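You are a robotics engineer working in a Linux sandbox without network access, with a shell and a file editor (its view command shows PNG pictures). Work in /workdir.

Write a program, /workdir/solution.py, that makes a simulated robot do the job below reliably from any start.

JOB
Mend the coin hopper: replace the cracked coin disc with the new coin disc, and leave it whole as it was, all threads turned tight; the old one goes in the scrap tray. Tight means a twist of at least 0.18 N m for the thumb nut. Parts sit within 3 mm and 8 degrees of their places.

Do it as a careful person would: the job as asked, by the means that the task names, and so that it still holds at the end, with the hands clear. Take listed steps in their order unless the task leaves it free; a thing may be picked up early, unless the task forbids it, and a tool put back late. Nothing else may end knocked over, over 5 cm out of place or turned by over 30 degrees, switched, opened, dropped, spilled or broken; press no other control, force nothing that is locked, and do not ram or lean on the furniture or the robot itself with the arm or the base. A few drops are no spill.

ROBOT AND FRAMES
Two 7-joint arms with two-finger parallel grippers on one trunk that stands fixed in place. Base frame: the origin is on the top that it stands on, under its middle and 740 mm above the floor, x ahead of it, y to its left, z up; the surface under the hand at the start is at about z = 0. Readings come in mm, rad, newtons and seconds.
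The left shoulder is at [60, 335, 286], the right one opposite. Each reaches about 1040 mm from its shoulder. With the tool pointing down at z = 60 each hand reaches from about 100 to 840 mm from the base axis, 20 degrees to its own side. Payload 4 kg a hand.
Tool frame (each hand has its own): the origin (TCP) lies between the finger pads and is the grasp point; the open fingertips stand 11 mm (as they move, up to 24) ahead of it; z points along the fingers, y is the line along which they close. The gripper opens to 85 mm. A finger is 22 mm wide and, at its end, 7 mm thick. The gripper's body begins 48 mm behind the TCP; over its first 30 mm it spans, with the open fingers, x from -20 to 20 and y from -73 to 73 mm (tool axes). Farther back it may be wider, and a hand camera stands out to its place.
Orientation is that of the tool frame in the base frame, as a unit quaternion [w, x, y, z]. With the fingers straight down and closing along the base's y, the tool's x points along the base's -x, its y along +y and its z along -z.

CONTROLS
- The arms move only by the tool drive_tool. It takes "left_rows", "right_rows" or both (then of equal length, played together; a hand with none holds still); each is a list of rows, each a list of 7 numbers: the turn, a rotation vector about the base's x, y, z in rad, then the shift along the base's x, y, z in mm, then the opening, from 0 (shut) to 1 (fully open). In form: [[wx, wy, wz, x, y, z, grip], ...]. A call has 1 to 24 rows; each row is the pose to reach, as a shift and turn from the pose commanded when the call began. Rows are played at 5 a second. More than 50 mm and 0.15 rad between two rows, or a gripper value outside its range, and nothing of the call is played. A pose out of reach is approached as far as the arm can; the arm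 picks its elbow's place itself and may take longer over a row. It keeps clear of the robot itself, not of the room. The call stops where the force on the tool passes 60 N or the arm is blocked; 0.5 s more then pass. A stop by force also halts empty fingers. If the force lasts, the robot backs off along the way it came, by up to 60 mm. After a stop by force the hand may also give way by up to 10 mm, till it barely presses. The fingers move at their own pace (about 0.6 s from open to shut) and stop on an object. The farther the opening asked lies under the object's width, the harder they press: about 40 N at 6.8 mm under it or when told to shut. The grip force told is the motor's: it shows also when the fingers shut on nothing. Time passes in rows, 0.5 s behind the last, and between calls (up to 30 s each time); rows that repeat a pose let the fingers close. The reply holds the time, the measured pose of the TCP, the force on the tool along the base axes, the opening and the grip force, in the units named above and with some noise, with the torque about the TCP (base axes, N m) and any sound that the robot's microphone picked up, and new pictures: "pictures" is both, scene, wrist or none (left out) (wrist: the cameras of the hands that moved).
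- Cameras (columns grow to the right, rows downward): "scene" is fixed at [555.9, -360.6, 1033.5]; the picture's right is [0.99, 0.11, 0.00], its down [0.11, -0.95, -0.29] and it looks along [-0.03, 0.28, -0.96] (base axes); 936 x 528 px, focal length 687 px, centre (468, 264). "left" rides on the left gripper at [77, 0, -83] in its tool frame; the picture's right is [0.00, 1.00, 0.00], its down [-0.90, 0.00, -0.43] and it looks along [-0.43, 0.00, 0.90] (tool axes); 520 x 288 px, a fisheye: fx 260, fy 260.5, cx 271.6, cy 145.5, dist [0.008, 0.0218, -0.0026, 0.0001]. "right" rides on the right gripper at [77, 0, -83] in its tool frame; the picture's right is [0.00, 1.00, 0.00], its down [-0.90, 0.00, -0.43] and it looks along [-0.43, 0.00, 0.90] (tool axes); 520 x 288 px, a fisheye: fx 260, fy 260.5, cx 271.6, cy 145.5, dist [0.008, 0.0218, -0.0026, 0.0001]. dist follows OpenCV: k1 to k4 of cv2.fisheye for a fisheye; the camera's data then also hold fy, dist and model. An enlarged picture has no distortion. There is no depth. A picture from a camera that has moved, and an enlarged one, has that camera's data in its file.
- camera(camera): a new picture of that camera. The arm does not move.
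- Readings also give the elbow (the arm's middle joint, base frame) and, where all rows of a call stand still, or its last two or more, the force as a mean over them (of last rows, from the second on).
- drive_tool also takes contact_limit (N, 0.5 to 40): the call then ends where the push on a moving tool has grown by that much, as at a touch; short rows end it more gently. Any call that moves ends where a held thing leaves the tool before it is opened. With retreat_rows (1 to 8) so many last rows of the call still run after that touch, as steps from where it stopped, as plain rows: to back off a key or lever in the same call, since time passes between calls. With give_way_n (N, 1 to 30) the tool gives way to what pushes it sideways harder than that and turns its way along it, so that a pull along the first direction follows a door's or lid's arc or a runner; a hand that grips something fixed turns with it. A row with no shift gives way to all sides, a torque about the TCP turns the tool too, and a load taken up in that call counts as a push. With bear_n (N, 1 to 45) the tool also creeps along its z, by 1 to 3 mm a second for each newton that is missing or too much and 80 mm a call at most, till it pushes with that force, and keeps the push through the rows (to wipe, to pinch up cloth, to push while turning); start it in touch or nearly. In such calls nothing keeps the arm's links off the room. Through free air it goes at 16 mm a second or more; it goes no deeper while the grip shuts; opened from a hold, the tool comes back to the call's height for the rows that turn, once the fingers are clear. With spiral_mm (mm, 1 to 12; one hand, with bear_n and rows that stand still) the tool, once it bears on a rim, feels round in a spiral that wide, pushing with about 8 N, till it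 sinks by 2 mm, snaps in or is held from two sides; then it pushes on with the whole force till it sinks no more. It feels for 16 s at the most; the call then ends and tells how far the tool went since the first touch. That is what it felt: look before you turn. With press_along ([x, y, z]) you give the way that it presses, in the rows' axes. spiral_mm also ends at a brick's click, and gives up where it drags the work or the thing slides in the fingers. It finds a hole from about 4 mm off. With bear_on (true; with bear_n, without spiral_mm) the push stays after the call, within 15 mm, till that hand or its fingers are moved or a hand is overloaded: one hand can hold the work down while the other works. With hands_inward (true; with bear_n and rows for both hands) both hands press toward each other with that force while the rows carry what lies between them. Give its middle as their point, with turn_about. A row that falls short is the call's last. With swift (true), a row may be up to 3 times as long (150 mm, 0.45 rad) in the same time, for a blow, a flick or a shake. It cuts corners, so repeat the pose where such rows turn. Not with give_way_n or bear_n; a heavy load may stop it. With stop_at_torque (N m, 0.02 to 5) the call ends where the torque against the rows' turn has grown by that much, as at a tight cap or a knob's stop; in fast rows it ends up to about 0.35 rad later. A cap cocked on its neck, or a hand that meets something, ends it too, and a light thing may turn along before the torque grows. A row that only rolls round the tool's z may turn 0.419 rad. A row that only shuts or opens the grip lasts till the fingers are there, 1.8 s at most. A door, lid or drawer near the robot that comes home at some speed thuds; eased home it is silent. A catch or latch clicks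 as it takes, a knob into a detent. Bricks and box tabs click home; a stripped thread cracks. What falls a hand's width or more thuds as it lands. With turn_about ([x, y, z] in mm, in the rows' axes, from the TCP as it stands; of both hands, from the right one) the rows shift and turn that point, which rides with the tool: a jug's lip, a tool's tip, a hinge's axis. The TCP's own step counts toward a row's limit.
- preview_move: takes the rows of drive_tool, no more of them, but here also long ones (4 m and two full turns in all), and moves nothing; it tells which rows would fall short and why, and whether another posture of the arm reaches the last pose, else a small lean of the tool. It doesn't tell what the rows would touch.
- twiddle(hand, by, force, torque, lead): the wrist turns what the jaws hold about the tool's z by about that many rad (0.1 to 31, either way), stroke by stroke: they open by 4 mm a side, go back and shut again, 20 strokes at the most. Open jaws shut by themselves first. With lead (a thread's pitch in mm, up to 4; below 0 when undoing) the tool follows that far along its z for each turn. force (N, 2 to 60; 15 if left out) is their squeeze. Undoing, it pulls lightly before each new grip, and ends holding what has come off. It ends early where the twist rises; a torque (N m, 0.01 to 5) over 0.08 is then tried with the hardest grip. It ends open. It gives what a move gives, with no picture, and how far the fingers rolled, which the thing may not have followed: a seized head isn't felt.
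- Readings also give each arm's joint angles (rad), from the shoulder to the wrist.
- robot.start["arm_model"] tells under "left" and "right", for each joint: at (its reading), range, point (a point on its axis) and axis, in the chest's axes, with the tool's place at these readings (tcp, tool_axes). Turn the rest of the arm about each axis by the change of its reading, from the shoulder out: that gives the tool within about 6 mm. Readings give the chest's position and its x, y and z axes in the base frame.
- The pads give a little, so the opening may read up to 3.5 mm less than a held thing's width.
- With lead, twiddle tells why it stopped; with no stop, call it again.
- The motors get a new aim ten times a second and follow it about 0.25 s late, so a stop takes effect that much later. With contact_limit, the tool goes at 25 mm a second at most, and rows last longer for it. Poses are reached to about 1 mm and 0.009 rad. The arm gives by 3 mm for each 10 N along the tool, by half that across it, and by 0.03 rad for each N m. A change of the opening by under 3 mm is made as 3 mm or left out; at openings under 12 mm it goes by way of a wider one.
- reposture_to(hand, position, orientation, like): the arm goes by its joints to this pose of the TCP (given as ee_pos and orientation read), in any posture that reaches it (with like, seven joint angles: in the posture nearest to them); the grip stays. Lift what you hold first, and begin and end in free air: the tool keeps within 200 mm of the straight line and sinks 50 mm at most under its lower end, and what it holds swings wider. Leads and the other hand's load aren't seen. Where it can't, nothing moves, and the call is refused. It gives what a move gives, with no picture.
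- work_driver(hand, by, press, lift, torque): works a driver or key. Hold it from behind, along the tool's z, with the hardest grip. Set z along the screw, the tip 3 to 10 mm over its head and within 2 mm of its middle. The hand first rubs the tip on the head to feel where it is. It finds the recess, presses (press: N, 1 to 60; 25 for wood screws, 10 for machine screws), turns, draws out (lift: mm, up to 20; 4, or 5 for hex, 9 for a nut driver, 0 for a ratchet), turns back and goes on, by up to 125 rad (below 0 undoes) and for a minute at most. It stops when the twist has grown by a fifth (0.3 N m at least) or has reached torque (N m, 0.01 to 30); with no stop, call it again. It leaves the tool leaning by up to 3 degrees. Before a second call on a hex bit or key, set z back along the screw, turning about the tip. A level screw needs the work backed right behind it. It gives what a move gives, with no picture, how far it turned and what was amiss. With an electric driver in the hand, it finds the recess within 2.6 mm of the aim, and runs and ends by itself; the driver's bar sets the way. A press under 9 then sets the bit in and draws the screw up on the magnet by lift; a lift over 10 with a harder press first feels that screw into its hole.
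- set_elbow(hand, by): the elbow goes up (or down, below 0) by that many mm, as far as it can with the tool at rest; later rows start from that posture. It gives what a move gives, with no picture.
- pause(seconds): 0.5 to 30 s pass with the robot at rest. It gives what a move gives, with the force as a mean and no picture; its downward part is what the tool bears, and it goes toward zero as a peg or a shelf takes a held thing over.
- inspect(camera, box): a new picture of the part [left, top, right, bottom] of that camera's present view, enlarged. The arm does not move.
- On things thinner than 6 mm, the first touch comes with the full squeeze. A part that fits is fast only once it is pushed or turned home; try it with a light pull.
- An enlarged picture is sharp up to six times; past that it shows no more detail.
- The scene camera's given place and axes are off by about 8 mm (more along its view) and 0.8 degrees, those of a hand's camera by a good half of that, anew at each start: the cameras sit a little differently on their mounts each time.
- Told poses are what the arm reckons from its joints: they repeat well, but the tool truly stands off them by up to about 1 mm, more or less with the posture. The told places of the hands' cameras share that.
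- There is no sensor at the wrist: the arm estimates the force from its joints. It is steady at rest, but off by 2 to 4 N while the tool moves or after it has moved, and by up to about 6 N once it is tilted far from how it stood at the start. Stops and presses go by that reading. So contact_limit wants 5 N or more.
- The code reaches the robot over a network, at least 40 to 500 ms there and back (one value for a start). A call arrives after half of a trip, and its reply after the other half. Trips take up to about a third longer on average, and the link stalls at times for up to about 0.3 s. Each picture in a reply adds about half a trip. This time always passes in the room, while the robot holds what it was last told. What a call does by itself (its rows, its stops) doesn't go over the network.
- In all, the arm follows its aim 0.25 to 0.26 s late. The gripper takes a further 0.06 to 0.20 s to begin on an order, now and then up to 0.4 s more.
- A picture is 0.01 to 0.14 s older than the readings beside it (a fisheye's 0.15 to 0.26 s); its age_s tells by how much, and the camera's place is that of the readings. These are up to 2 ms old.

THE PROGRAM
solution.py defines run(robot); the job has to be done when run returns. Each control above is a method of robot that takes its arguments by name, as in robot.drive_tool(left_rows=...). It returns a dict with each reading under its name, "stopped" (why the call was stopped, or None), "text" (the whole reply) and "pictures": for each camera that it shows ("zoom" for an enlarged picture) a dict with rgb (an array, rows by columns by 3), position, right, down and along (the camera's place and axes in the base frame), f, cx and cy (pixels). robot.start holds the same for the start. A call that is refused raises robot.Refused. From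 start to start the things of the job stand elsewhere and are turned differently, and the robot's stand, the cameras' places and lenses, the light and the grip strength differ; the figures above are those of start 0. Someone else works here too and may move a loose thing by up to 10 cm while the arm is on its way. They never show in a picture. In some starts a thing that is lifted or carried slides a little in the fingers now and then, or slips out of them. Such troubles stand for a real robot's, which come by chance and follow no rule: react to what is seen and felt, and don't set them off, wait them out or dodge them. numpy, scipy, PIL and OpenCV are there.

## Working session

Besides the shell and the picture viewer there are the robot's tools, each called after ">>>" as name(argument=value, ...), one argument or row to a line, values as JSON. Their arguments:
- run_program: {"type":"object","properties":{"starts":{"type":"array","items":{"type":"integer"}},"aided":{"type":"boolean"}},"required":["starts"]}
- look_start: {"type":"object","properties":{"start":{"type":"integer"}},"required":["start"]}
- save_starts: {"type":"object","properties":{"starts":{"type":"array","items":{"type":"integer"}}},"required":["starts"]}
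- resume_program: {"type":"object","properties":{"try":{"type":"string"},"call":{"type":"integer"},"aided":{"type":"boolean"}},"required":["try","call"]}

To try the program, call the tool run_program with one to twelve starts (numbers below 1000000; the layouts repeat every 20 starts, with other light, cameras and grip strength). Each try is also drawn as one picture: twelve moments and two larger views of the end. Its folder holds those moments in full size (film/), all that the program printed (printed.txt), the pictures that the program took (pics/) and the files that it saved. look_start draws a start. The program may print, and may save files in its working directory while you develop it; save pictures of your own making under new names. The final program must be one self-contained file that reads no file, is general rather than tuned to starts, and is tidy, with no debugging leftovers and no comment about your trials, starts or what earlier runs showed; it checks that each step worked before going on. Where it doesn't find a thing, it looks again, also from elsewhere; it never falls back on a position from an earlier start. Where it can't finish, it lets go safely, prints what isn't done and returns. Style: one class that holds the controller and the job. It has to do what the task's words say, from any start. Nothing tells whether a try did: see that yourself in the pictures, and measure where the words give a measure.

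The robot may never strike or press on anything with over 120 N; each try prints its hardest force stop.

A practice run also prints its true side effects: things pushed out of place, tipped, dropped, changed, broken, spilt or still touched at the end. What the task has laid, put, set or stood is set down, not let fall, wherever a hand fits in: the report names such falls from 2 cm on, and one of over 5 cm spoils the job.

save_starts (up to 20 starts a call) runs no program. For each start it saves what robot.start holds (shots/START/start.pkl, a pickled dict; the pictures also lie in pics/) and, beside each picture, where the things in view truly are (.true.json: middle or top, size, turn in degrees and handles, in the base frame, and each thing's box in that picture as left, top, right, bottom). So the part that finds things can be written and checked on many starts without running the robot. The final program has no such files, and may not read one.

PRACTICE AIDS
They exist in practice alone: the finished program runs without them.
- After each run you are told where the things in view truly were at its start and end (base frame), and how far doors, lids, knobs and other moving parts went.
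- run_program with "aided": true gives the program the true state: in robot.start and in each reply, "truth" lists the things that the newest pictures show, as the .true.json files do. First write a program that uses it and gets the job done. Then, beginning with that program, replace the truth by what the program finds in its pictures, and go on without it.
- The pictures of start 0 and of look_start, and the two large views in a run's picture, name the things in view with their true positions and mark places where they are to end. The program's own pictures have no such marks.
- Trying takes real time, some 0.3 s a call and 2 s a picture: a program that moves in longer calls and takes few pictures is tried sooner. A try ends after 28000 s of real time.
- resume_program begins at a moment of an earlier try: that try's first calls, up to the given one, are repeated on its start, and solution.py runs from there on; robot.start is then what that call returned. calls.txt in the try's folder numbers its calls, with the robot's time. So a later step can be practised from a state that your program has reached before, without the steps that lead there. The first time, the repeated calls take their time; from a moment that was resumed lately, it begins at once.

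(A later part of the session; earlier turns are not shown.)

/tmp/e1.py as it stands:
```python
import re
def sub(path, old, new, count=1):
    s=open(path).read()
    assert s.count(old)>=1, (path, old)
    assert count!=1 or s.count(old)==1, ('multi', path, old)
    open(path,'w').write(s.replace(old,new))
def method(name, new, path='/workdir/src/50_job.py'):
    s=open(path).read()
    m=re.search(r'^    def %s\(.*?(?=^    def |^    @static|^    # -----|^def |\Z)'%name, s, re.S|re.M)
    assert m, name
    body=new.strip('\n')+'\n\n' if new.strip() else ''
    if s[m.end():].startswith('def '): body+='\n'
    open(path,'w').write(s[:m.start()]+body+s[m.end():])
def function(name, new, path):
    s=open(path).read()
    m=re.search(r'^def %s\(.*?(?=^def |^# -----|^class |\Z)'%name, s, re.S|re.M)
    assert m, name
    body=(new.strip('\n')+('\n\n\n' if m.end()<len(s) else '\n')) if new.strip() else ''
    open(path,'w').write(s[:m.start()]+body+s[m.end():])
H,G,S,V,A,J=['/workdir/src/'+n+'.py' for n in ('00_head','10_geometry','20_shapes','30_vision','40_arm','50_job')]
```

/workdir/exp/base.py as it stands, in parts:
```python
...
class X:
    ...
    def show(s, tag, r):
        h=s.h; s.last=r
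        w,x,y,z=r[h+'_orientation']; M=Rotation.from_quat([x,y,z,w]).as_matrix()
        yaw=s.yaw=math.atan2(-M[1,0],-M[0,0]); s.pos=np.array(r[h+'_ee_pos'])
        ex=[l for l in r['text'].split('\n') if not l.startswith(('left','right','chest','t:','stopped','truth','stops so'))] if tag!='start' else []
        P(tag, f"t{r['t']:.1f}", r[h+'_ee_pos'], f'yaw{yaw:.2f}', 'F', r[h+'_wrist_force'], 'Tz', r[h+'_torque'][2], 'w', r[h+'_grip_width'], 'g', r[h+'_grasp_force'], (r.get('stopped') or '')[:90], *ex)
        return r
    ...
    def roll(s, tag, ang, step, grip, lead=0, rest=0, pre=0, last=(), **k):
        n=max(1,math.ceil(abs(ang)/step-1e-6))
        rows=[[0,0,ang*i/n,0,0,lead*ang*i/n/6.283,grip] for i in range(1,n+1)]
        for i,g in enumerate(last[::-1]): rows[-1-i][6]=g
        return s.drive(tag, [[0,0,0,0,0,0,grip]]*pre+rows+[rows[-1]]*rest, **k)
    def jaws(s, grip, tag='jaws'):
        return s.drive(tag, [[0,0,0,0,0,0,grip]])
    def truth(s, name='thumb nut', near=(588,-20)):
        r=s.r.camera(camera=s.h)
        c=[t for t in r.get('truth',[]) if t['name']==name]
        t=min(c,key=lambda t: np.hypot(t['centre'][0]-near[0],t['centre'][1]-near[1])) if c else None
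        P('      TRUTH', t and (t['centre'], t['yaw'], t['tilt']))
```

```bash
cd /workdir && ls runs/027_start61 && for s in 60 61 62 63 64 65 66 67 68 69 73; do echo -n "$s: "; grep -h "TWIST" runs/027_start$s/log.txt | tr -d '\n'; echo; done; grep -n "fit the bowl" runs/027_start61/log.txt; sed -n '/Done: fit the bowl/,/Done: fit the first/p' runs/027_start61/log.txt | grep -v raise_elbow | cut -c1-230
```

```text
calls.txt
film
film.png
log.txt
pics
printed.txt
solution.py
60:    TWIST True   TWIST True   TWIST True   TWIST True
61:    TWIST True   TWIST True   TWIST True   TWIST True
62:    TWIST True   TWIST True   TWIST True   TWIST True
63:    TWIST True   TWIST True   TWIST True   TWIST True
64:    TWIST True   TWIST True   TWIST True   TWIST True
65:    TWIST True   TWIST True   TWIST True   TWIST True
66:    TWIST True   TWIST True   TWIST True   TWIST True
67:    TWIST True   TWIST True   TWIST True   TWIST True
68:    TWIST True   TWIST True   TWIST True   TWIST True
69:    TWIST True   TWIST True   TWIST True   TWIST True
73:    TWIST True   TWIST True   TWIST True   TWIST True
326:>>> Done: fit the bowl.
>>> Done: fit the bowl.
268 538s r take/travel/follow 9  [308.5 129.8 161.5] r-0.11 l0.01 sw0.16 j0.9,0.7,-0.2 e [-0.8 -0.3 -0.5] F [1.4, 0.3, 0.5] Tz 0.29 w 22.0 g 0.2 
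269 539s r take/travel/follow 4  [309.3 129.8  79.1] r-0.11 l0.01 sw0.16 j1.0,0.8,-0.2 e [-0.  -0.3  0.6] F [-0.3, 1.0, 1.7] Tz 0.28 w 34.9 g 0.1 
270 inspect {'camera': 'right', 'box': [221, 124, 308, 201]} measure/sight/zoom pic 47
   SIGHT first thumb nut share 0.89/1.00 cpu 0.2 [309.1 130.2  -0. ] 130.8 lean 0.0 err [ 0.1  0.2 -0.5] yaw -0.0 tilt 0
271 541s r take/descend/slide 2  [309.7 130.3  61.7] r-0.11 l0.01 sw0.16 j1.0,0.8,-0.2 e [0.6 0.1 0.2] F [-0.5, 0.0, 1.9] Tz 0.21 w 34.9 g 0.0 
272 543s r descend/lower/slide 8 {'contact_limit': 8} [309.3 130.4  33.4] r-0.11 l0.01 sw0.16 j1.0,0.8,-0.2 e [ 0.2  0.2 -0.1] F [0.7, 0.2, 2.2] Tz 0.34 w 34.9 g 0.0 
273 544s r fetch/take/set_jaws 1  [309.3 130.4  33.5] r-0.11 l0.01 sw0.16 j1.0,0.8,-0.2 e [0.2 0.2 0. ] F [1.0, 0.1, 2.3] Tz 0.35 w 26.7 g 40.6 
274 546s r fetch/take/slide 2  [309.4 130.   58.5] r-0.11 l0.01 sw0.16 j1.0,0.8,-0.2 e [ 0.3 -0.2  0. ] F [0.1, 1.7, 1.2] Tz 0.2 w 26.7 g 41.0 
275 547s r bring_over/travel/follow 2  [309.4 129.6 121.9] r-0.11 l0.01 sw0.16 j0.9,0.7,-0.2 e [ 0.  -0.4  0.4] F [1.0, 0.2, 0.1] Tz 0.2 w 26.7 g 41.0 
276 549s r bring_over/travel/follow 4  [452.8 118.4 120.7] r-0.05 l0.01 sw0.14 j0.8,0.8,-0.2 e [ 0.   0.5 -0.8] F [0.7, 0.1, 0.9] Tz 0.26 w 26.7 g 40.5 
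277 552s r bring_over/travel/follow 6  [488.9 -19.8 121.1] r-0.00 l0.00 sw0.11 j0.5,0.7,-0.1 e [ 0.9  0.4 -0.4] F [0.4, 0.4, 0.2] Tz 0.25 w 26.7 g 40.4 
278 554s r put_on/start_nut/stroke 6  [488.1 -20.2 121.3] r1.60 l0.01 sw1.05 j0.0,1.1,-1.3 e [ 0.6 -0.4 -0. ] F [0.0, 0.3, 0.6] Tz 0.32 w 26.7 g 40.4 
279 inspect {'camera': 'right', 'box': [223, 177, 298, 238]} start_nut/check_hold/zoom pic 48
   HOLD first thumb nut share 1.00/0.96 [-1.   0.1 34.3] lean 0.8 err [ 0.7 -0.7 -0.5] yaw -0.0 tilt 1
280 556s r enter/settle/slide 3  [486.8 -20.  107.1] r1.59 l0.00 sw1.04 j0.1,1.1,-1.2 e [-0.2 -0.5 -0.2] F [3.2, 0.8, 1.0] Tz 0.25 w 26.7 g 40.1 
281 557s r enter/settle/slide 2  [486.9 -19.9 107.3] r1.59 l0.00 sw1.03 j0.1,1.1,-1.2 e [-0.1 -0.4 -0. ] F [3.2, 0.9, 1.1] Tz 0.25 w 26.7 g 41.1 
282 558s r enter/settle/slide 2  [487.9 -19.2 107.4] r1.59 l0.01 sw1.03 j0.1,1.1,-1.2 e [0.9 0.3 0.1] F [1.2, 1.3, 1.3] Tz 0.17 w 26.7 g 40.9 
283 559s r enter/settle/slide 2  [486.5 -19.4 107.9] r1.59 l0.01 sw1.03 j0.1,1.1,-1.2 e [-0.5  0.1  0.6] F [2.0, 0.2, 1.5] Tz 0.09 w 26.7 g 40.6 
284 560s r enter/lower/slide 4 {'contact_limit': 7} [487.5 -19.4  97.4] r1.59 l0.01 sw1.03 j0.1,1.1,-1.2 e [0.5 0.1 2.1] F [2.3, 1.0, 5.9] Tz 0.19 w 26.7 g 40.5 
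285 561s r enter/lower/ease 1  [487.5 -19.5  97.4] r1.59 l0.01 sw1.02 j0.1,1.1,-1.2 e [ 0.5 -0.   0.3] F [3.0, 2.9, 3.0] Tz 0.17 w 26.7 g 40.7 
286 565s r put_on/start_nut/stroke 10  [488.6 -20.5  96.9] r-1.60 l0.01 sw-0.78 j1.2,0.9,1.0 e [0.1 0.7 1.3] F [-2.7, 2.2, 3.2] Tz 0.17 w 26.7 g 39.9 
287 566s r start_nut/holds_fast/slide 3 {'contact_limit': 9} [488.6 -20.4  96.9] r-1.60 l0.00 sw-0.78 j1.2,0.9,1.0 e [ 0.1  0.8 -4.7] F [-0.2, 3.8, 1.6] Tz 0.21 w 26.7 g 40.9 STOP stopped in row 3 (right hand): the force on the to
288 567s r start_nut/holds_fast/slide 1  [488.5 -20.5  96.9] r-1.61 l0.01 sw-0.78 j1.2,0.9,1.0 e [-0.   0.7  1.3] F [-0.4, 5.5, 2.2] Tz 0.22 w 26.7 g 40.8 
289 571s r put_on/tighten/swing_back 12  [487.7 -20.9  97. ] r1.60 l0.00 sw0.71 j0.1,0.9,-0.9 e [-0.1 -0.6  0. ] F [1.3, 0.1, 0.3] Tz 0.27 w 34.9 g 0.1 
290 575s r put_on/tighten/stroke 10  [487.8 -19.6  96.7] r-1.61 l0.00 sw-1.13 j1.3,1.1,1.4 e [-0.   0.5  0.2] F [1.7, 2.4, 1.2] Tz 0.22 w 26.5 g 23.2 
291 579s r put_on/tighten/swing_back 12  [488.  -21.   96.6] r1.59 l0.00 sw0.88 j0.1,1.0,-1.1 e [ 0.2 -0.7  0.1] F [1.3, 1.4, 1.6] Tz 0.23 w 35.1 g 0.2 
292 582s r put_on/tighten/stroke 10  [487.6 -19.5  96.2] r-1.61 l0.00 sw-0.94 j1.2,1.0,1.2 e [-0.1  0.6  0.2] F [3.2, 1.4, 0.5] Tz 0.04 w 26.5 g 22.6 
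293 586s r put_on/tighten/swing_back 12  [487.9 -20.7  95.7] r1.60 l0.00 sw0.65 j0.2,0.9,-0.8 e [ 0.1 -0.4 -0.3] F [0.9, 1.4, 0.5] Tz 0.22 w 35.1 g 0.1 
294 590s r put_on/tighten/stroke 10  [487.8 -19.8  95.6] r-1.61 l0.00 sw-0.73 j1.2,0.9,1.0 e [0.1 0.4 0.2] F [3.7, 1.1, 1.4] Tz 0.28 w 26.5 g 23.1 
295 594s r put_on/tighten/swing_back 12  [488.  -20.7  95.9] r1.60 l0.01 sw0.74 j0.1,0.9,-0.9 e [ 0.2 -0.4  0.4] F [1.1, 1.0, 1.3] Tz 0.07 w 35.1 g 0.1 
296 598s r put_on/tighten/stroke 10  [487.7 -19.4  95.5] r-1.61 l0.00 sw-1.10 j1.3,1.1,1.3 e [-0.   0.8  0.4] F [2.8, 1.2, 0.3] Tz 0.38 w 26.5 g 23.5 
297 602s r put_on/tighten/swing_back 12  [487.5 -20.3  94.8] r1.59 l0.00 sw0.90 j0.1,1.0,-1.1 e [-0.3  0.  -0.2] F [1.9, -0.8, 1.6] Tz 0.33 w 35.1 g 0.1 
298 605s r put_on/tighten/stroke 10  [488.1 -20.   94.7] r-1.60 l0.00 sw-0.92 j1.2,1.0,1.2 e [0.2 0.3 0.3] F [1.1, 0.5, 1.7] Tz 0.32 w 26.5 g 23.3 
299 609s r put_on/tighten/swing_back 12  [487.9 -20.2  94.5] r1.60 l0.00 sw0.69 j0.2,0.9,-0.9 e [0.1 0.1 0.1] F [1.5, 0.1, 0.5] Tz 0.27 w 35.1 g 0.0 
300 613s r put_on/tighten/stroke 10  [488.  -20.2  93.8] r-1.60 l0.01 sw-0.72 j1.1,0.9,1.0 e [ 0.3  0.2 -0.2] F [3.2, 2.5, -0.1] Tz 0.26 w 26.5 g 22.8 
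301 617s r put_on/tighten/swing_back 12  [487.8 -20.3  94.2] r1.60 l0.00 sw0.78 j0.1,1.0,-1.0 e [0.  0.  0.3] F [1.3, 1.2, 1.5] Tz 0.27 w 35.1 g 0.1 
302 621s r put_on/tighten/stroke 10  [488.  -20.1  93.9] r-1.60 l0.01 sw-1.05 j1.3,1.1,1.3 e [0.2 0.2 0.4] F [3.9, 0.2, 2.5] Tz 0.24 w 26.5 g 22.7 
303 625s r put_on/tighten/swing_back 11  [487.4 -20.9  93.6] r1.60 l0.00 sw0.78 j0.1,1.0,-1.0 e [-0.4 -0.6  0.2] F [1.9, -0.9, 0.9] Tz 0.21 w 35.1 g 0.1 
304 628s r put_on/tighten/stroke 10  [488.  -20.   93.3] r-1.60 l0.01 sw-1.05 j1.3,1.1,1.3 e [0.  0.1 0.3] F [1.8, -0.6, 1.4] Tz 0.27 w 26.5 g 23.3 
305 632s r put_on/tighten/swing_back 12  [487.9 -20.2  93. ] r1.60 l0.00 sw0.96 j0.1,1.1,-1.1 e [0.1 0.1 0.1] F [0.7, 0.2, 0.6] Tz 0.31 w 35.1 g 0.1 
306 636s r put_on/tighten/stroke 10  [488.1 -20.2  92.5] r-1.61 l0.01 sw-0.87 j1.2,1.0,1.1 e [0.4 0.2 0.1] F [3.6, 0.5, 1.6] Tz 0.27 w 26.5 g 23.2 
307 640s r put_on/tighten/swing_back 12  [488.1 -20.3  92.7] r1.60 l0.00 sw0.71 j0.1,0.9,-0.9 e [0.3 0.  0.3] F [-0.1, -0.4, 1.9] Tz 0.27 w 35.1 g 0.0 
308 643s r put_on/tighten/stroke 10  [488.1 -20.   92.3] r-1.60 l0.01 sw-1.12 j1.3,1.1,1.4 e [0.4 0.3 0.3] F [2.8, 2.1, -0.1] Tz 0.1 w 26.5 g 23.3 
309 647s r put_on/tighten/swing_back 12  [487.8 -20.4  91.7] r1.60 l0.00 sw0.88 j0.1,1.0,-1.1 e [ 0.  -0.1 -0.2] F [0.8, 0.2, 1.6] Tz 0.27 w 35.1 g 0.2 
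310 651s r put_on/tighten/stroke 10  [488.  -19.9  91.3] r-1.60 l0.00 sw-0.94 j1.2,1.0,1.2 e [ 0.2  0.4 -0. ] F [4.6, -0.5, 1.7] Tz 0.26 w 26.7 g 22.8 
311 655s r put_on/tighten/swing_back 12  [487.4 -20.1  91.5] r1.60 l0.00 sw0.60 j0.2,0.9,-0.8 e [-0.4  0.2  0. ] F [0.9, 1.7, 1.8] Tz 0.25 w 35.1 g 0.1 
312 658s r put_on/tighten/stroke 10  [487.9 -19.7  92.3] r-1.60 l0.01 sw-0.79 j1.2,0.9,1.0 e [-0.   0.7  0.8] F [3.5, 2.9, 3.4] Tz 0.25 w 28.0 g 40.6 
313 662s r tighten/bears_twist/swing_back 9  [487.5 -20.2  92. ] r0.50 l0.00 sw0.33 j0.4,0.8,-0.4 e [-0.3  0.1  0.5] F [1.2, 0.2, 2.2] Tz 0.1 w 34.9 g 0.1 
314 664s r tighten/bears_twist/stroke 3  [487.9 -20.1  91.9] r0.40 l0.01 sw0.31 j0.4,0.8,-0.4 e [0.2 0.2 0.2] F [2.2, 2.1, 0.6] Tz 0.49 w 28.0 g 41.1 
315 665s r tighten/bears_twist/set_jaws 1  [487.6 -20.4  91.7] r0.39 l0.00 sw0.31 j0.4,0.8,-0.4 e [-0.1 -0.1  0. ] F [-0.7, -0.8, 1.8] Tz 0.35 w 34.9 g 0.0 
316 667s r tighten/bears_twist/stroke 3  [487.8 -20.6  91.6] r0.29 l0.00 sw0.29 j0.4,0.8,-0.4 e [ 0.1 -0.3 -0.1] F [2.0, 0.5, 2.2] Tz 0.43 w 28.0 g 41.1 
317 668s r tighten/bears_twist/set_jaws 1  [487.8 -20.6  91.6] r0.28 l0.00 sw0.29 j0.4,0.8,-0.4 e [ 0.1 -0.3 -0.1] F [1.6, -0.2, 1.6] Tz 0.26 w 34.9 g 0.1 
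318 669s r tighten/bears_twist/stroke 3  [487.7 -20.6  91.7] r0.17 l0.00 sw0.27 j0.4,0.8,-0.4 e [ 0.  -0.4  0. ] F [0.8, 0.6, 1.4] Tz 0.29 w 27.6 g 41.2 
319 670s r tighten/bears_twist/set_jaws 1  [487.7 -20.6  91.6] r0.17 l0.00 sw0.27 j0.4,0.8,-0.4 e [ 0.  -0.4 -0.1] F [1.1, 0.8, 1.0] Tz 0.19 w 35.6 g 0.1 
320 672s r tighten/bears_twist/stroke 3  [487.6 -20.6  91.6] r0.06 l0.00 sw0.25 j0.4,0.8,-0.3 e [-0.1 -0.4 -0.1] F [0.1, 0.0, 2.0] Tz -0.04 w 26.7 g 40.3 
321 673s r tighten/bears_twist/set_jaws 1  [487.6 -20.6  91.7] r0.06 l0.01 sw0.24 j0.4,0.8,-0.3 e [-0.1 -0.4  0. ] F [1.1, -0.6, 2.0] Tz 0.34 w 34.9 g 0.0 
322 675s r tighten/bears_twist/stroke 3  [487.6 -20.5  91.7] r-0.04 l0.00 sw0.22 j0.4,0.8,-0.3 e [-0.1 -0.3  0. ] F [1.8, -0.1, 2.4] Tz 0.85 w 26.7 g 40.7 
323 676s r tighten/bears_twist/set_jaws 1  [487.6 -20.5  91.6] r-0.05 l0.00 sw0.22 j0.5,0.8,-0.3 e [-0.1 -0.3 -0.1] F [1.0, -1.2, 2.5] Tz 0.39 w 34.9 g 0.1 
   TWIST True
324 679s r put_on/tighten/swing_back 8  [487.6 -20.5  91.2] r1.60 l0.00 sw0.79 j0.1,1.0,-1.0 e [-0.2 -0.2 -0.3] F [0.5, -0.5, 1.0] Tz 0.24 w 34.9 g 0.0 
325 682s r put_on/tighten/stroke 10  [487.4 -19.4  92.3] r-1.59 l0.01 sw-1.04 j1.3,1.1,1.3 e [-0.5  0.9  0.9] F [2.1, 1.4, 1.0] Tz 0.47 w 28.0 g 41.2 
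326 685s r tighten/bears_twist/swing_back 9  [487.5 -20.9  91.3] r0.50 l0.00 sw0.12 j0.5,0.7,-0.2 e [-0.3 -0.6 -0.2] F [0.4, -0.2, 1.7] Tz 0.23 w 34.9 g 0.0 
327 687s r tighten/bears_twist/stroke 3  [487.6 -20.7  91.3] r0.40 l0.00 sw0.11 j0.5,0.7,-0.1 e [-0.  -0.2 -0.1] F [0.0, -1.1, 2.5] Tz 0.55 w 28.0 g 40.9 
328 688s r tighten/bears_twist/set_jaws 1  [487.6 -20.7  91.3] r0.39 l0.00 sw0.10 j0.5,0.7,-0.1 e [-0.  -0.2 -0.1] F [0.0, 0.1, 2.3] Tz 0.27 w 34.9 g 0.1 
   TWIST True
329 690s r put_on/tighten/slide 3  [487.5 -20.4 136.7] r0.39 l0.00 sw0.11 j0.5,0.7,-0.1 e [-0.1  0.1  0.3] F [0.7, 0.3, 2.3] Tz 0.32 w 34.9 g 0.1 
330 inspect {'camera': 'right', 'box': [234, 138, 295, 192]} measure/sight/zoom pic 49
   SIGHT first thumb nut share 0.99/1.00 cpu 0.2 [488.1 -20.6  57.2] -0.0 lean 0.1 err [ 0.1 -0.6 -1.3] yaw -0.0 tilt 0
>>> Done: fit the first thumb nut.
```

```bash
cd /workdir && ls runs | tr '\n' ' '; echo; ls runs/027_start61/film runs/027_start61/pics | head -60; cat runs/027_start61/printed.txt | head; ls exp dev; cat exp/e1.py | head -60
```

```text
002_start6 003_start0 004_start0 005_start0 006_start0 007_start0 008_start0 008_start14 009_start0 010_start0 011_start0 012_start20 012_start21 012_start22 012_start24 012_start25 012_start28 012_start30 012_start31 012_start32 012_start34 012_start36 012_start37 013_start0 014_start0 014_start1 015_start0 016_start40 016_start43 016_start45 016_start46 016_start47 016_start49 016_start50 016_start53 016_start55 016_start56 016_start58 016_start59 017_start40 018_start40 019_start40 021_start55 022_start55 023_start55 024_start55 025_start55 026_start55 027_start60 027_start61 027_start62 027_start63 027_start64 027_start65 027_start66 027_start67 027_start68 027_start69 027_start73 027_start75 
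runs/027_start61/film:
00_0s.png
01_46s.png
02_70s.png
03_115s.png
04_145s.png
05_205s.png
06_259s.png
07_361s.png
08_448s.png
09_621s.png
10_728s.png
11_830s.png

runs/027_start61/pics:
000_left.json
000_left.png
000_right.json
000_right.png
000_scene.json
000_scene.png
001_scene.json
001_scene.png
002_left.json
002_left.png
003_right.json
003_right.png
004_zoom.json
004_zoom.png
006_scene.json
006_scene.png
007_zoom.json
007_zoom.png
008_zoom.json
008_zoom.png
014_zoom.json
014_zoom.png
017_zoom.json
017_zoom.png
020_zoom.json
020_zoom.png
023_zoom.json
023_zoom.png
027_zoom.json
027_zoom.png
075_zoom.json
075_zoom.png
080_zoom.json
080_zoom.png
085_zoom.json
085_zoom.png
132_zoom.json
132_zoom.png
137_zoom.json
137_zoom.png
140_zoom.json
140_zoom.png
147_zoom.json
147_zoom.png
151_zoom.json
The hopper is mended.
t 830 calls 386 pics 52 cpu 58 main right
dev:
build.sh
dims.py
dl.py
ed.py
hop_poses.pkl
mock.py
mockall.sh
mont.py
ov.py
shares.py
show.sh
t1.py
t10.py
t11.py
t12.py
t13.py
t14.py
t15.py
t16.py
t2.py
t3.py
t4.py
t5.py
t6.py
t7.py
t8.py
t9.py
tail.py
tw.py
x.sh
xlib.py

exp:
base.py
e1.py
state.py
def run(robot):
    J = fake_job(robot, 'left', (340, 155.4, -135), (-1.5, -1.6, 1, .3, 0, 0), lying=dict(new=(156, 46, 0, 170), stirrer=(532, 389, 0, -174), bowl=(383, 495, 0, -119), cap=(574, 304, 0, -109),
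        first_nut=(425, 368, 0, 0), second_nut=(489, 305, 0, 0), tray=(79, -120, 0, -150), leaflet=(503, 10, 0, -142)))
    T = J.things; A = J.main; A.opening = 0; A.held = T.old; T.old.seated = False
    A.hold = inv(A.pose) @ frame((339.5, 155.8, 131.8), math.radians(-135)); J.check_hold(A, .6)
    def step():
        if A.held: J.bring_over(A, J.tray_places(), 45); J.set_down(A, J.best_place(A, J.tray_places()))
        J.scrap_old_disc()
    J.attempt('scrap', step, ())
    for part in (T.new, T.stirrer, T.cap): J.attempt(part.name, J.put_on, (part,))
```

```bash
cd /workdir && for s in 60 61 62 63 64 65 66 67 68 69 73; do echo "== $s"; grep -h "SIGHT .*thumb nut" runs/027_start$s/log.txt | tail -4 | cut -c1-140; done 2>&1 | head -70; ls runs/027_start61/pics | tail -8
```

```text
== 60
   SIGHT first thumb nut share 0.95/1.00 cpu 0.2 [ 530.5 -169.6   -0. ] 53.5 lean 0.0 err [ 0.5  0.4 -0.5] yaw -0.0 tilt 0
   SIGHT first thumb nut share 0.97/1.00 cpu 0.2 [588.1 -20.2  57. ] -0.0 lean 0.1 err [ 0.1 -0.2 -1.5] yaw -0.0 tilt 0
   SIGHT second thumb nut share 1.00/1.00 cpu 0.2 [ 410.8 -169.4   -0. ] 93.9 lean 0.0 err [-0.2 -0.4 -0.5] yaw 0.0 tilt 0
   SIGHT second thumb nut share 0.98/1.00 cpu 0.2 [412.1 -20.1  57.1] -0.0 lean 0.1 err [ 0.1 -0.1 -1.4] yaw 0.0 tilt 0
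== 61
   SIGHT first thumb nut share 0.89/1.00 cpu 0.2 [309.1 130.2  -0. ] 130.8 lean 0.0 err [ 0.1  0.2 -0.5] yaw -0.0 tilt 0
   SIGHT first thumb nut share 0.99/1.00 cpu 0.2 [488.1 -20.6  57.2] -0.0 lean 0.1 err [ 0.1 -0.6 -1.3] yaw -0.0 tilt 0
   SIGHT second thumb nut share 0.93/1.00 cpu 0.2 [ 430.6 -199.6   -0. ] 54.4 lean 0.0 err [ 0.6 -0.6 -0.5] yaw 0.0 tilt 0
   SIGHT second thumb nut share 1.00/1.00 cpu 0.2 [312.1 -20.5  57.3] 0.0 lean 0.1 err [ 0.1 -0.5 -1.2] yaw -0.0 tilt 0
== 62
   SIGHT first thumb nut share 0.96/1.00 cpu 0.2 [ 431.8 -198.9   -0. ] 54.6 lean 0.0 err [-0.2  0.1 -0.5] yaw -0.0 tilt 0
   SIGHT first thumb nut share 0.98/1.00 cpu 0.2 [488.1 -20.1  57.1] 0.0 lean 0.2 err [ 0.1 -0.1 -1.4] yaw -0.0 tilt 0
   SIGHT second thumb nut share 0.97/1.00 cpu 0.2 [610.5 -47.5  -0. ] 62.0 lean 0.0 err [ 0.5  0.5 -0.5] yaw -0.0 tilt 0
   SIGHT second thumb nut share 0.97/1.00 cpu 0.2 [312.1 -20.   57.4] 0.0 lean 0.1 err [ 0.1  0.  -1.1] yaw -0.0 tilt 0
== 63
   SIGHT first thumb nut share 0.97/1.00 cpu 0.2 [600.2 169.6  -0. ] 51.6 lean 0.0 err [ 0.2 -0.4 -0.5] yaw -0.0 tilt 0
   SIGHT first thumb nut share 0.96/1.00 cpu 0.2 [511.1  19.6  56.8] -0.0 lean 0.2 err [-0.9 -0.4 -1.7] yaw -0.0 tilt 0
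   SIGHT second thumb nut share 0.83/1.00 cpu 0.2 [510.2 170.1  -0. ] 48.3 lean 0.0 err [ 0.2 -0.9 -0.5] yaw 0.0 tilt 0
   SIGHT second thumb nut share 0.97/1.00 cpu 0.2 [687.4  19.6  57. ] 0.0 lean 0.1 err [-0.6 -0.4 -1.5] yaw -0.0 tilt 0
== 64
   SIGHT first thumb nut share 0.96/1.00 cpu 0.2 [ 370.  -171.5   -0. ] -58.6 lean 0.0 err [ 0.  -0.5 -0.5] yaw -0.0 tilt 0
   SIGHT first thumb nut share 0.97/1.00 cpu 0.2 [487.2 -20.1  56.7] 0.0 lean 0.1 err [-0.8 -0.1 -1.8] yaw 0.0 tilt 0
   SIGHT second thumb nut share 0.89/1.00 cpu 0.2 [ 280.2 -172.1   -0. ] -66.6 lean 0.0 err [-0.8 -0.1 -0.5] yaw 0.0 tilt 0
   SIGHT second thumb nut share 0.97/1.00 cpu 0.2 [311.2 -20.1  57.3] 0.0 lean 0.1 err [-0.8 -0.1 -1.2] yaw -0.0 tilt 0
== 65
   SIGHT first thumb nut share 0.94/1.00 cpu 0.2 [ 471.8 -200.6   -0. ] 52.2 lean 0.0 err [-0.2 -0.6 -0.5] yaw -0.0 tilt 0
   SIGHT first thumb nut share 1.00/1.00 cpu 0.2 [587.8 -20.7  57. ] -0.0 lean 0.1 err [-0.2 -0.7 -1.5] yaw 0.0 tilt 0
   SIGHT second thumb nut share 0.84/1.00 cpu 0.2 [ 381.1 -170.9   -0. ] 95.8 lean 0.0 err [ 0.1 -0.9 -0.5] yaw 0.0 tilt 0
   SIGHT second thumb nut share 0.99/1.00 cpu 0.2 [412.3 -20.6  57. ] 0.0 lean 0.2 err [ 0.3 -0.7 -1.5] yaw -0.0 tilt 0
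== 66
   SIGHT first thumb nut share 0.97/1.00 cpu 0.2 [351.6 -89.2  -0. ] 108.8 lean 0.0 err [ 0.6 -0.2 -0.5] yaw 0.0 tilt 0
   SIGHT first thumb nut share 0.99/1.00 cpu 0.2 [229.9  61.9  57.1] -0.0 lean 0.3 err [-0.1 -0.1 -1.4] yaw 0.0 tilt 0
   SIGHT second thumb nut share 0.91/1.00 cpu 0.2 [ 441.7 -119.4   -0. ] 29.7 lean 0.0 err [-0.3 -0.4 -0.5] yaw -0.0 tilt 0
   SIGHT second thumb nut share 0.99/1.00 cpu 0.2 [230.3 237.8  57. ] 0.0 lean 0.1 err [ 0.3 -0.2 -1.5] yaw 0.0 tilt 0
== 67
   SIGHT first thumb nut share 0.98/1.00 cpu 0.2 [ 300.1 -179.8   -0. ] -30.7 lean 0.0 err [ 0.1  0.2 -0.5] yaw 0.0 tilt 0
   SIGHT first thumb nut share 0.98/1.00 cpu 0.2 [180.  -87.8  57.4] 0.0 lean 0.1 err [ 0.   0.2 -1.1] yaw -0.0 tilt 0
   SIGHT second thumb nut share 0.99/1.00 cpu 0.2 [329.6  59.9  -0. ] -45.8 lean 0.0 err [-0.4 -0.1 -0.5] yaw 0.0 tilt 0
   SIGHT second thumb nut share 1.00/1.00 cpu 0.2 [179.6  88.5  57.1] -0.0 lean 0.1 err [-0.4  0.5 -1.4] yaw -0.0 tilt 0
== 68
   SIGHT first thumb nut share 0.95/1.00 cpu 0.2 [ 399.8 -199.2   -0. ] 56.1 lean 0.0 err [-0.2 -0.2 -0.5] yaw -0.0 tilt 0
   SIGHT first thumb nut share 0.98/1.00 cpu 0.2 [487.5 -19.6  57. ] 0.0 lean 0.2 err [-0.6  0.4 -1.5] yaw -0.0 tilt 0
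   SIGHT second thumb nut share 0.98/1.00 cpu 0.2 [189.5  10.9  -0. ] 138.2 lean 0.0 err [-0.5 -0.1 -0.5] yaw -0.0 tilt 0
   SIGHT second thumb nut share 0.99/1.00 cpu 0.2 [311.3 -20.   57.4] 0.0 lean 0.1 err [-0.7  0.  -1.1] yaw -0.0 tilt 0
== 69
   SIGHT first thumb nut share 0.93/1.00 cpu 0.2 [280.7  -9.3  -0. ] 90.2 lean 0.0 err [ 0.7 -0.3 -0.5] yaw -0.0 tilt 0
   SIGHT first thumb nut share 0.99/1.00 cpu 0.2 [280.1 111.3  57.2] 0.0 lean 0.1 err [ 0.1 -0.7 -1.3] yaw 0.0 tilt 0
   SIGHT second thumb nut share 0.97/1.00 cpu 0.2 [371.2 -40.2  -0. ] 112.1 lean 0.0 err [ 0.2 -0.2 -0.5] yaw -0.0 tilt 0
   SIGHT second thumb nut share 0.93/1.00 cpu 0.2 [280.2 287.3  56.9] 0.0 lean 0.3 err [ 0.2 -0.7 -1.6] yaw -0.0 tilt 0
== 73
   SIGHT first thumb nut share 0.94/1.00 cpu 0.2 [ 301.  -180.6   -0. ] -30.5 lean 0.0 err [-0.  -0.6 -0.5] yaw 0.0 tilt 0
   SIGHT first thumb nut share 0.96/1.00 cpu 0.2 [180.1 -88.2  57. ] -0.0 lean 0.2 err [ 0.1 -0.2 -1.5] yaw 0.0 tilt 0
   SIGHT second thumb nut share 0.97/1.00 cpu 0.2 [ 361.5 -240.2   -0. ] -28.2 lean 0.0 err [ 0.5 -0.2 -0.5] yaw 0.0 tilt 0
   SIGHT second thumb nut share 1.00/1.00 cpu 0.2 [180.1  87.6  57.4] 0.0 lean 0.2 err [ 0.1 -0.4 -1.1] yaw 0.0 tilt 0
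376_zoom.json
376_zoom.png
379_zoom.json
379_zoom.png
388_zoom.json
388_zoom.png
434_zoom.json
434_zoom.png
```

```bash
cd /workdir && cat exp/base.py dev/x.sh dev/tw.py 2>/dev/null | head -120; for r in 017_start40 018_start40 019_start40; do echo "== $r"; tail -25 runs/$r/printed.txt | cut -c1-200; done
```

```text
import numpy as np, math
from scipy.spatial.transform import Rotation
np.set_printoptions(precision=2, suppress=True, linewidth=200)
LOG=open('log.txt','w')
def P(*a): print(*a,file=LOG,flush=True)
class X:
    def __init__(s, robot, h='right'):
        s.r=robot; s.h=h; s.last=robot.start; s.show('start', robot.start)
    def show(s, tag, r):
        h=s.h; s.last=r
        w,x,y,z=r[h+'_orientation']; M=Rotation.from_quat([x,y,z,w]).as_matrix()
        yaw=s.yaw=math.atan2(-M[1,0],-M[0,0]); s.pos=np.array(r[h+'_ee_pos'])
        ex=[l for l in r['text'].split('\n') if not l.startswith(('left','right','chest','t:','stopped','truth','stops so'))] if tag!='start' else []
        P(tag, f"t{r['t']:.1f}", r[h+'_ee_pos'], f'yaw{yaw:.2f}', 'F', r[h+'_wrist_force'], 'Tz', r[h+'_torque'][2], 'w', r[h+'_grip_width'], 'g', r[h+'_grasp_force'], (r.get('stopped') or '')[:90], *ex)
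        return r
    def drive(s, tag, rows, **k):
        return s.show(tag, s.r.drive_tool(**{s.h+'_rows':[list(map(float,r)) for r in rows]}, **k))
    def roll(s, tag, ang, step, grip, lead=0, rest=0, pre=0, last=(), **k):
        n=max(1,math.ceil(abs(ang)/step-1e-6))
        rows=[[0,0,ang*i/n,0,0,lead*ang*i/n/6.283,grip] for i in range(1,n+1)]
        for i,g in enumerate(last[::-1]): rows[-1-i][6]=g
        return s.drive(tag, [[0,0,0,0,0,0,grip]]*pre+rows+[rows[-1]]*rest, **k)
    def jaws(s, grip, tag='jaws'):
        return s.drive(tag, [[0,0,0,0,0,0,grip]])
    def truth(s, name='thumb nut', near=(588,-20)):
        r=s.r.camera(camera=s.h)
        c=[t for t in r.get('truth',[]) if t['name']==name]
        t=min(c,key=lambda t: np.hypot(t['centre'][0]-near[0],t['centre'][1]-near[1])) if c else None
        P('      TRUTH', t and (t['centre'], t['yaw'], t['tilt']))
#!/bin/bash
cat /workdir/dev/xlib.py - > /workdir/solution.py
import re,sys
for s in sys.argv[1:]:
    L=open(f'/workdir/runs/{s}/log.txt').read().split('\n'); o=''
    for l in L:
        m=re.search(r'^(\d+) \d+s . (\S+) (\S+) .*?\[\s*(\S+)\s+(\S+)\s+(\S+)\s*\] r(\S+) .*Tz (\S+) w (\S+) g (\S+)',l)
        if 'TWIST' in l: o+=f' => {l.split()[1]}\n'
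        if '>>>' in l and ('fit the' in l and 'nut' in l or 'tight' in l): o+=l+'\n'
        if not m: continue
        n,st,rows,x,y,z,r,T,w,g=m.groups()
        if 'turn_tight/stroke' in st: o+=f'{n} hard r{r} w{w} g{g} T{T}'
        elif 'twist_borne' in st: o+=f' {T}'
        elif 'tighten/stroke' in st: o+=f'{n} light z{z} w{w} g{g} T{T}\n'
    print(o)
== 017_start40
start t589.4 [586.8, -21.6, 92.0] yaw-1.00 F [0.0, 0.2, 0.5] Tz -0.09 w 35.2 g 0.1 
open t591.0 [587.6, -21.2, 92.5] yaw-2.01 F [0.0, 0.0, 0.0] Tz -0.25 w 35.2 g 0.0 
twiddle t612.3 [587.4, -21.1, 92.0] yaw2.43 F [0.3, 0.0, -0.1] Tz -0.23 w 41.9 g 0.1  fingers rolled: 4.992 strokes: 3
twiddle t627.3 [587.1, -21.2, 91.8] yaw0.78 F [0.4, 0.9, 1.0] Tz -0.08 w 41.9 g 0.0 the twist at the wrist rose to the torque asked for fingers rolled: 1.257 strokes: 3
twiddle t648.0 [587.2, -21.2, 91.5] yaw-2.39 F [0.1, 0.8, 0.3] Tz -0.1 w 40.6 g 0.0 the twist at the wrist rose to the torque asked for fingers rolled: 0.035 strokes: 2
twiddle t659.5 [587.2, -21.2, 91.4] yaw-2.42 F [-0.4, 0.9, -0.4] Tz -0.05 w 40.6 g 0.0 the twist at the wrist rose to the torque asked for fingers rolled: 0.035 strokes: 2
== 018_start40
start t589.4 [586.8, -21.6, 92.0] yaw-1.00 F [0.0, 0.2, 0.5] Tz -0.09 w 35.2 g 0.1 
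      TRUTH {'centre': [588.0, -20.0, 68.0], 'yaw': 11.0, 'tilt': 0, 'foot_top_z': [59.0, 76.0]}
open t591.4 [587.1, -21.1, 92.8] yaw-2.01 F [1.1, -0.4, -0.5] Tz -0.15 w 35.2 g 0.1 
twiddle t612.9 [587.2, -21.1, 91.9] yaw2.43 F [1.5, -0.4, -1.6] Tz -0.16 w 41.9 g 0.1  fingers rolled: 4.992 strokes: 3
      TRUTH {'centre': [588.0, -20.0, 67.0], 'yaw': 84.0, 'tilt': 0, 'foot_top_z': [58.0, 75.0]}
twiddle t627.8 [587.5, -21.1, 91.5] yaw1.22 F [0.2, 0.4, -0.1] Tz -0.07 w 41.9 g 0.1 the twist at the wrist rose to the torque asked for fingers rolled: 1.047 strokes: 3
      TRUTH {'centre': [588.0, -20.0, 67.0], 'yaw': 16.0, 'tilt': 0, 'foot_top_z': [58.0, 75.0]}
twiddle 0.1 t639.9 [587.4, -20.9, 91.0] yaw1.14 F [-0.1, 0.9, 0.2] Tz -0.12 w 41.9 g 0.1 the twist at the wrist rose to the torque asked for fingers rolled: 0.035 strokes: 2
      TRUTH {'centre': [588.0, -20.0, 67.0], 'yaw': 16.0, 'tilt': 0, 'foot_top_z': [58.0, 75.0]}
twiddle 0.14 t652.7 [587.6, -20.9, 90.9] yaw0.78 F [1.0, 0.8, 1.0] Tz -0.13 w 41.9 g 0.0 the twist at the wrist rose to the torque asked for fingers rolled: 0.192 strokes: 2
      TRUTH {'centre': [588.0, -20.0, 67.0], 'yaw': 9.0, 'tilt': 0, 'foot_top_z': [58.0, 75.0]}
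twiddle 0.18 t671.7 [587.4, -21.2, 90.5] yaw2.42 F [0.7, 1.8, -0.7] Tz -0.13 w 40.6 g 0.1 the twist at the wrist rose to the torque asked for fingers rolled: 0.017 strokes: 2
      TRUTH {'centre': [588.0, -20.0, 67.0], 'yaw': 6.0, 'tilt': 0, 'foot_top_z': [58.0, 75.0]}
twiddle 0.22 t683.3 [587.7, -21.4, 90.4] yaw2.40 F [-0.6, 1.5, 0.7] Tz -0.14 w 41.9 g 0.1 the twist at the wrist rose to the torque asked for fingers rolled: 0.017 strokes: 2
      TRUTH {'centre': [588.0, -20.0, 67.0], 'yaw': 6.0, 'tilt': 0, 'foot_top_z': [58.0, 75.0]}
twiddle 0.26 t696.6 [587.6, -21.8, 90.5] yaw1.91 F [0.5, 0.7, 0.9] Tz -0.04 w 41.9 g 0.1 the twist at the wrist rose to the torque asked for fingers rolled: 0.384 strokes: 2
      TRUTH {'centre': [588.0, -20.0, 67.0], 'yaw': 1.0, 'tilt': 0, 'foot_top_z': [58.0, 75.0]}
twiddle 0.3 t708.6 [587.6, -21.9, 90.2] yaw1.87 F [1.1, 1.7, -1.6] Tz -0.32 w 40.6 g 0.0 the twist at the wrist rose to the torque asked for fingers rolled: 0.017 strokes: 2
      TRUTH {'centre': [588.0, -20.0, 67.0], 'yaw': 0.0, 'tilt': 0, 'foot_top_z': [58.0, 75.0]}
twiddle 0.35 t720.7 [587.5, -21.5, 90.0] yaw1.83 F [1.2, 1.1, -0.3] Tz -0.06 w 41.3 g 0.1 the twist at the wrist rose to the torque asked for fingers rolled: 0.017 strokes: 2
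      TRUTH {'centre': [588.0, -20.0, 67.0], 'yaw': 0.0, 'tilt': 0, 'foot_top_z': [58.0, 75.0]}
twiddle 0.45 t737.8 [587.6, -21.0, 90.0] yaw0.90 F [-0.8, 0.5, -0.1] Tz -0.07 w 41.3 g 0.0  fingers rolled: 2.007 strokes: 2
      TRUTH {'centre': [588.0, -20.0, 67.0], 'yaw': -1.0, 'tilt': 0, 'foot_top_z': [58.0, 75.0]}
twiddle 0.6 t769.0 [587.6, -21.0, 89.7] yaw1.01 F [1.0, 0.6, 0.0] Tz -0.3 w 41.9 g 0.0  fingers rolled: 2.007 strokes: 3
      TRUTH {'centre': [588.0, -20.0, 67.0], 'yaw': -2.0, 'tilt': 0, 'foot_top_z': [58.0, 75.0]}
== 019_start40
```

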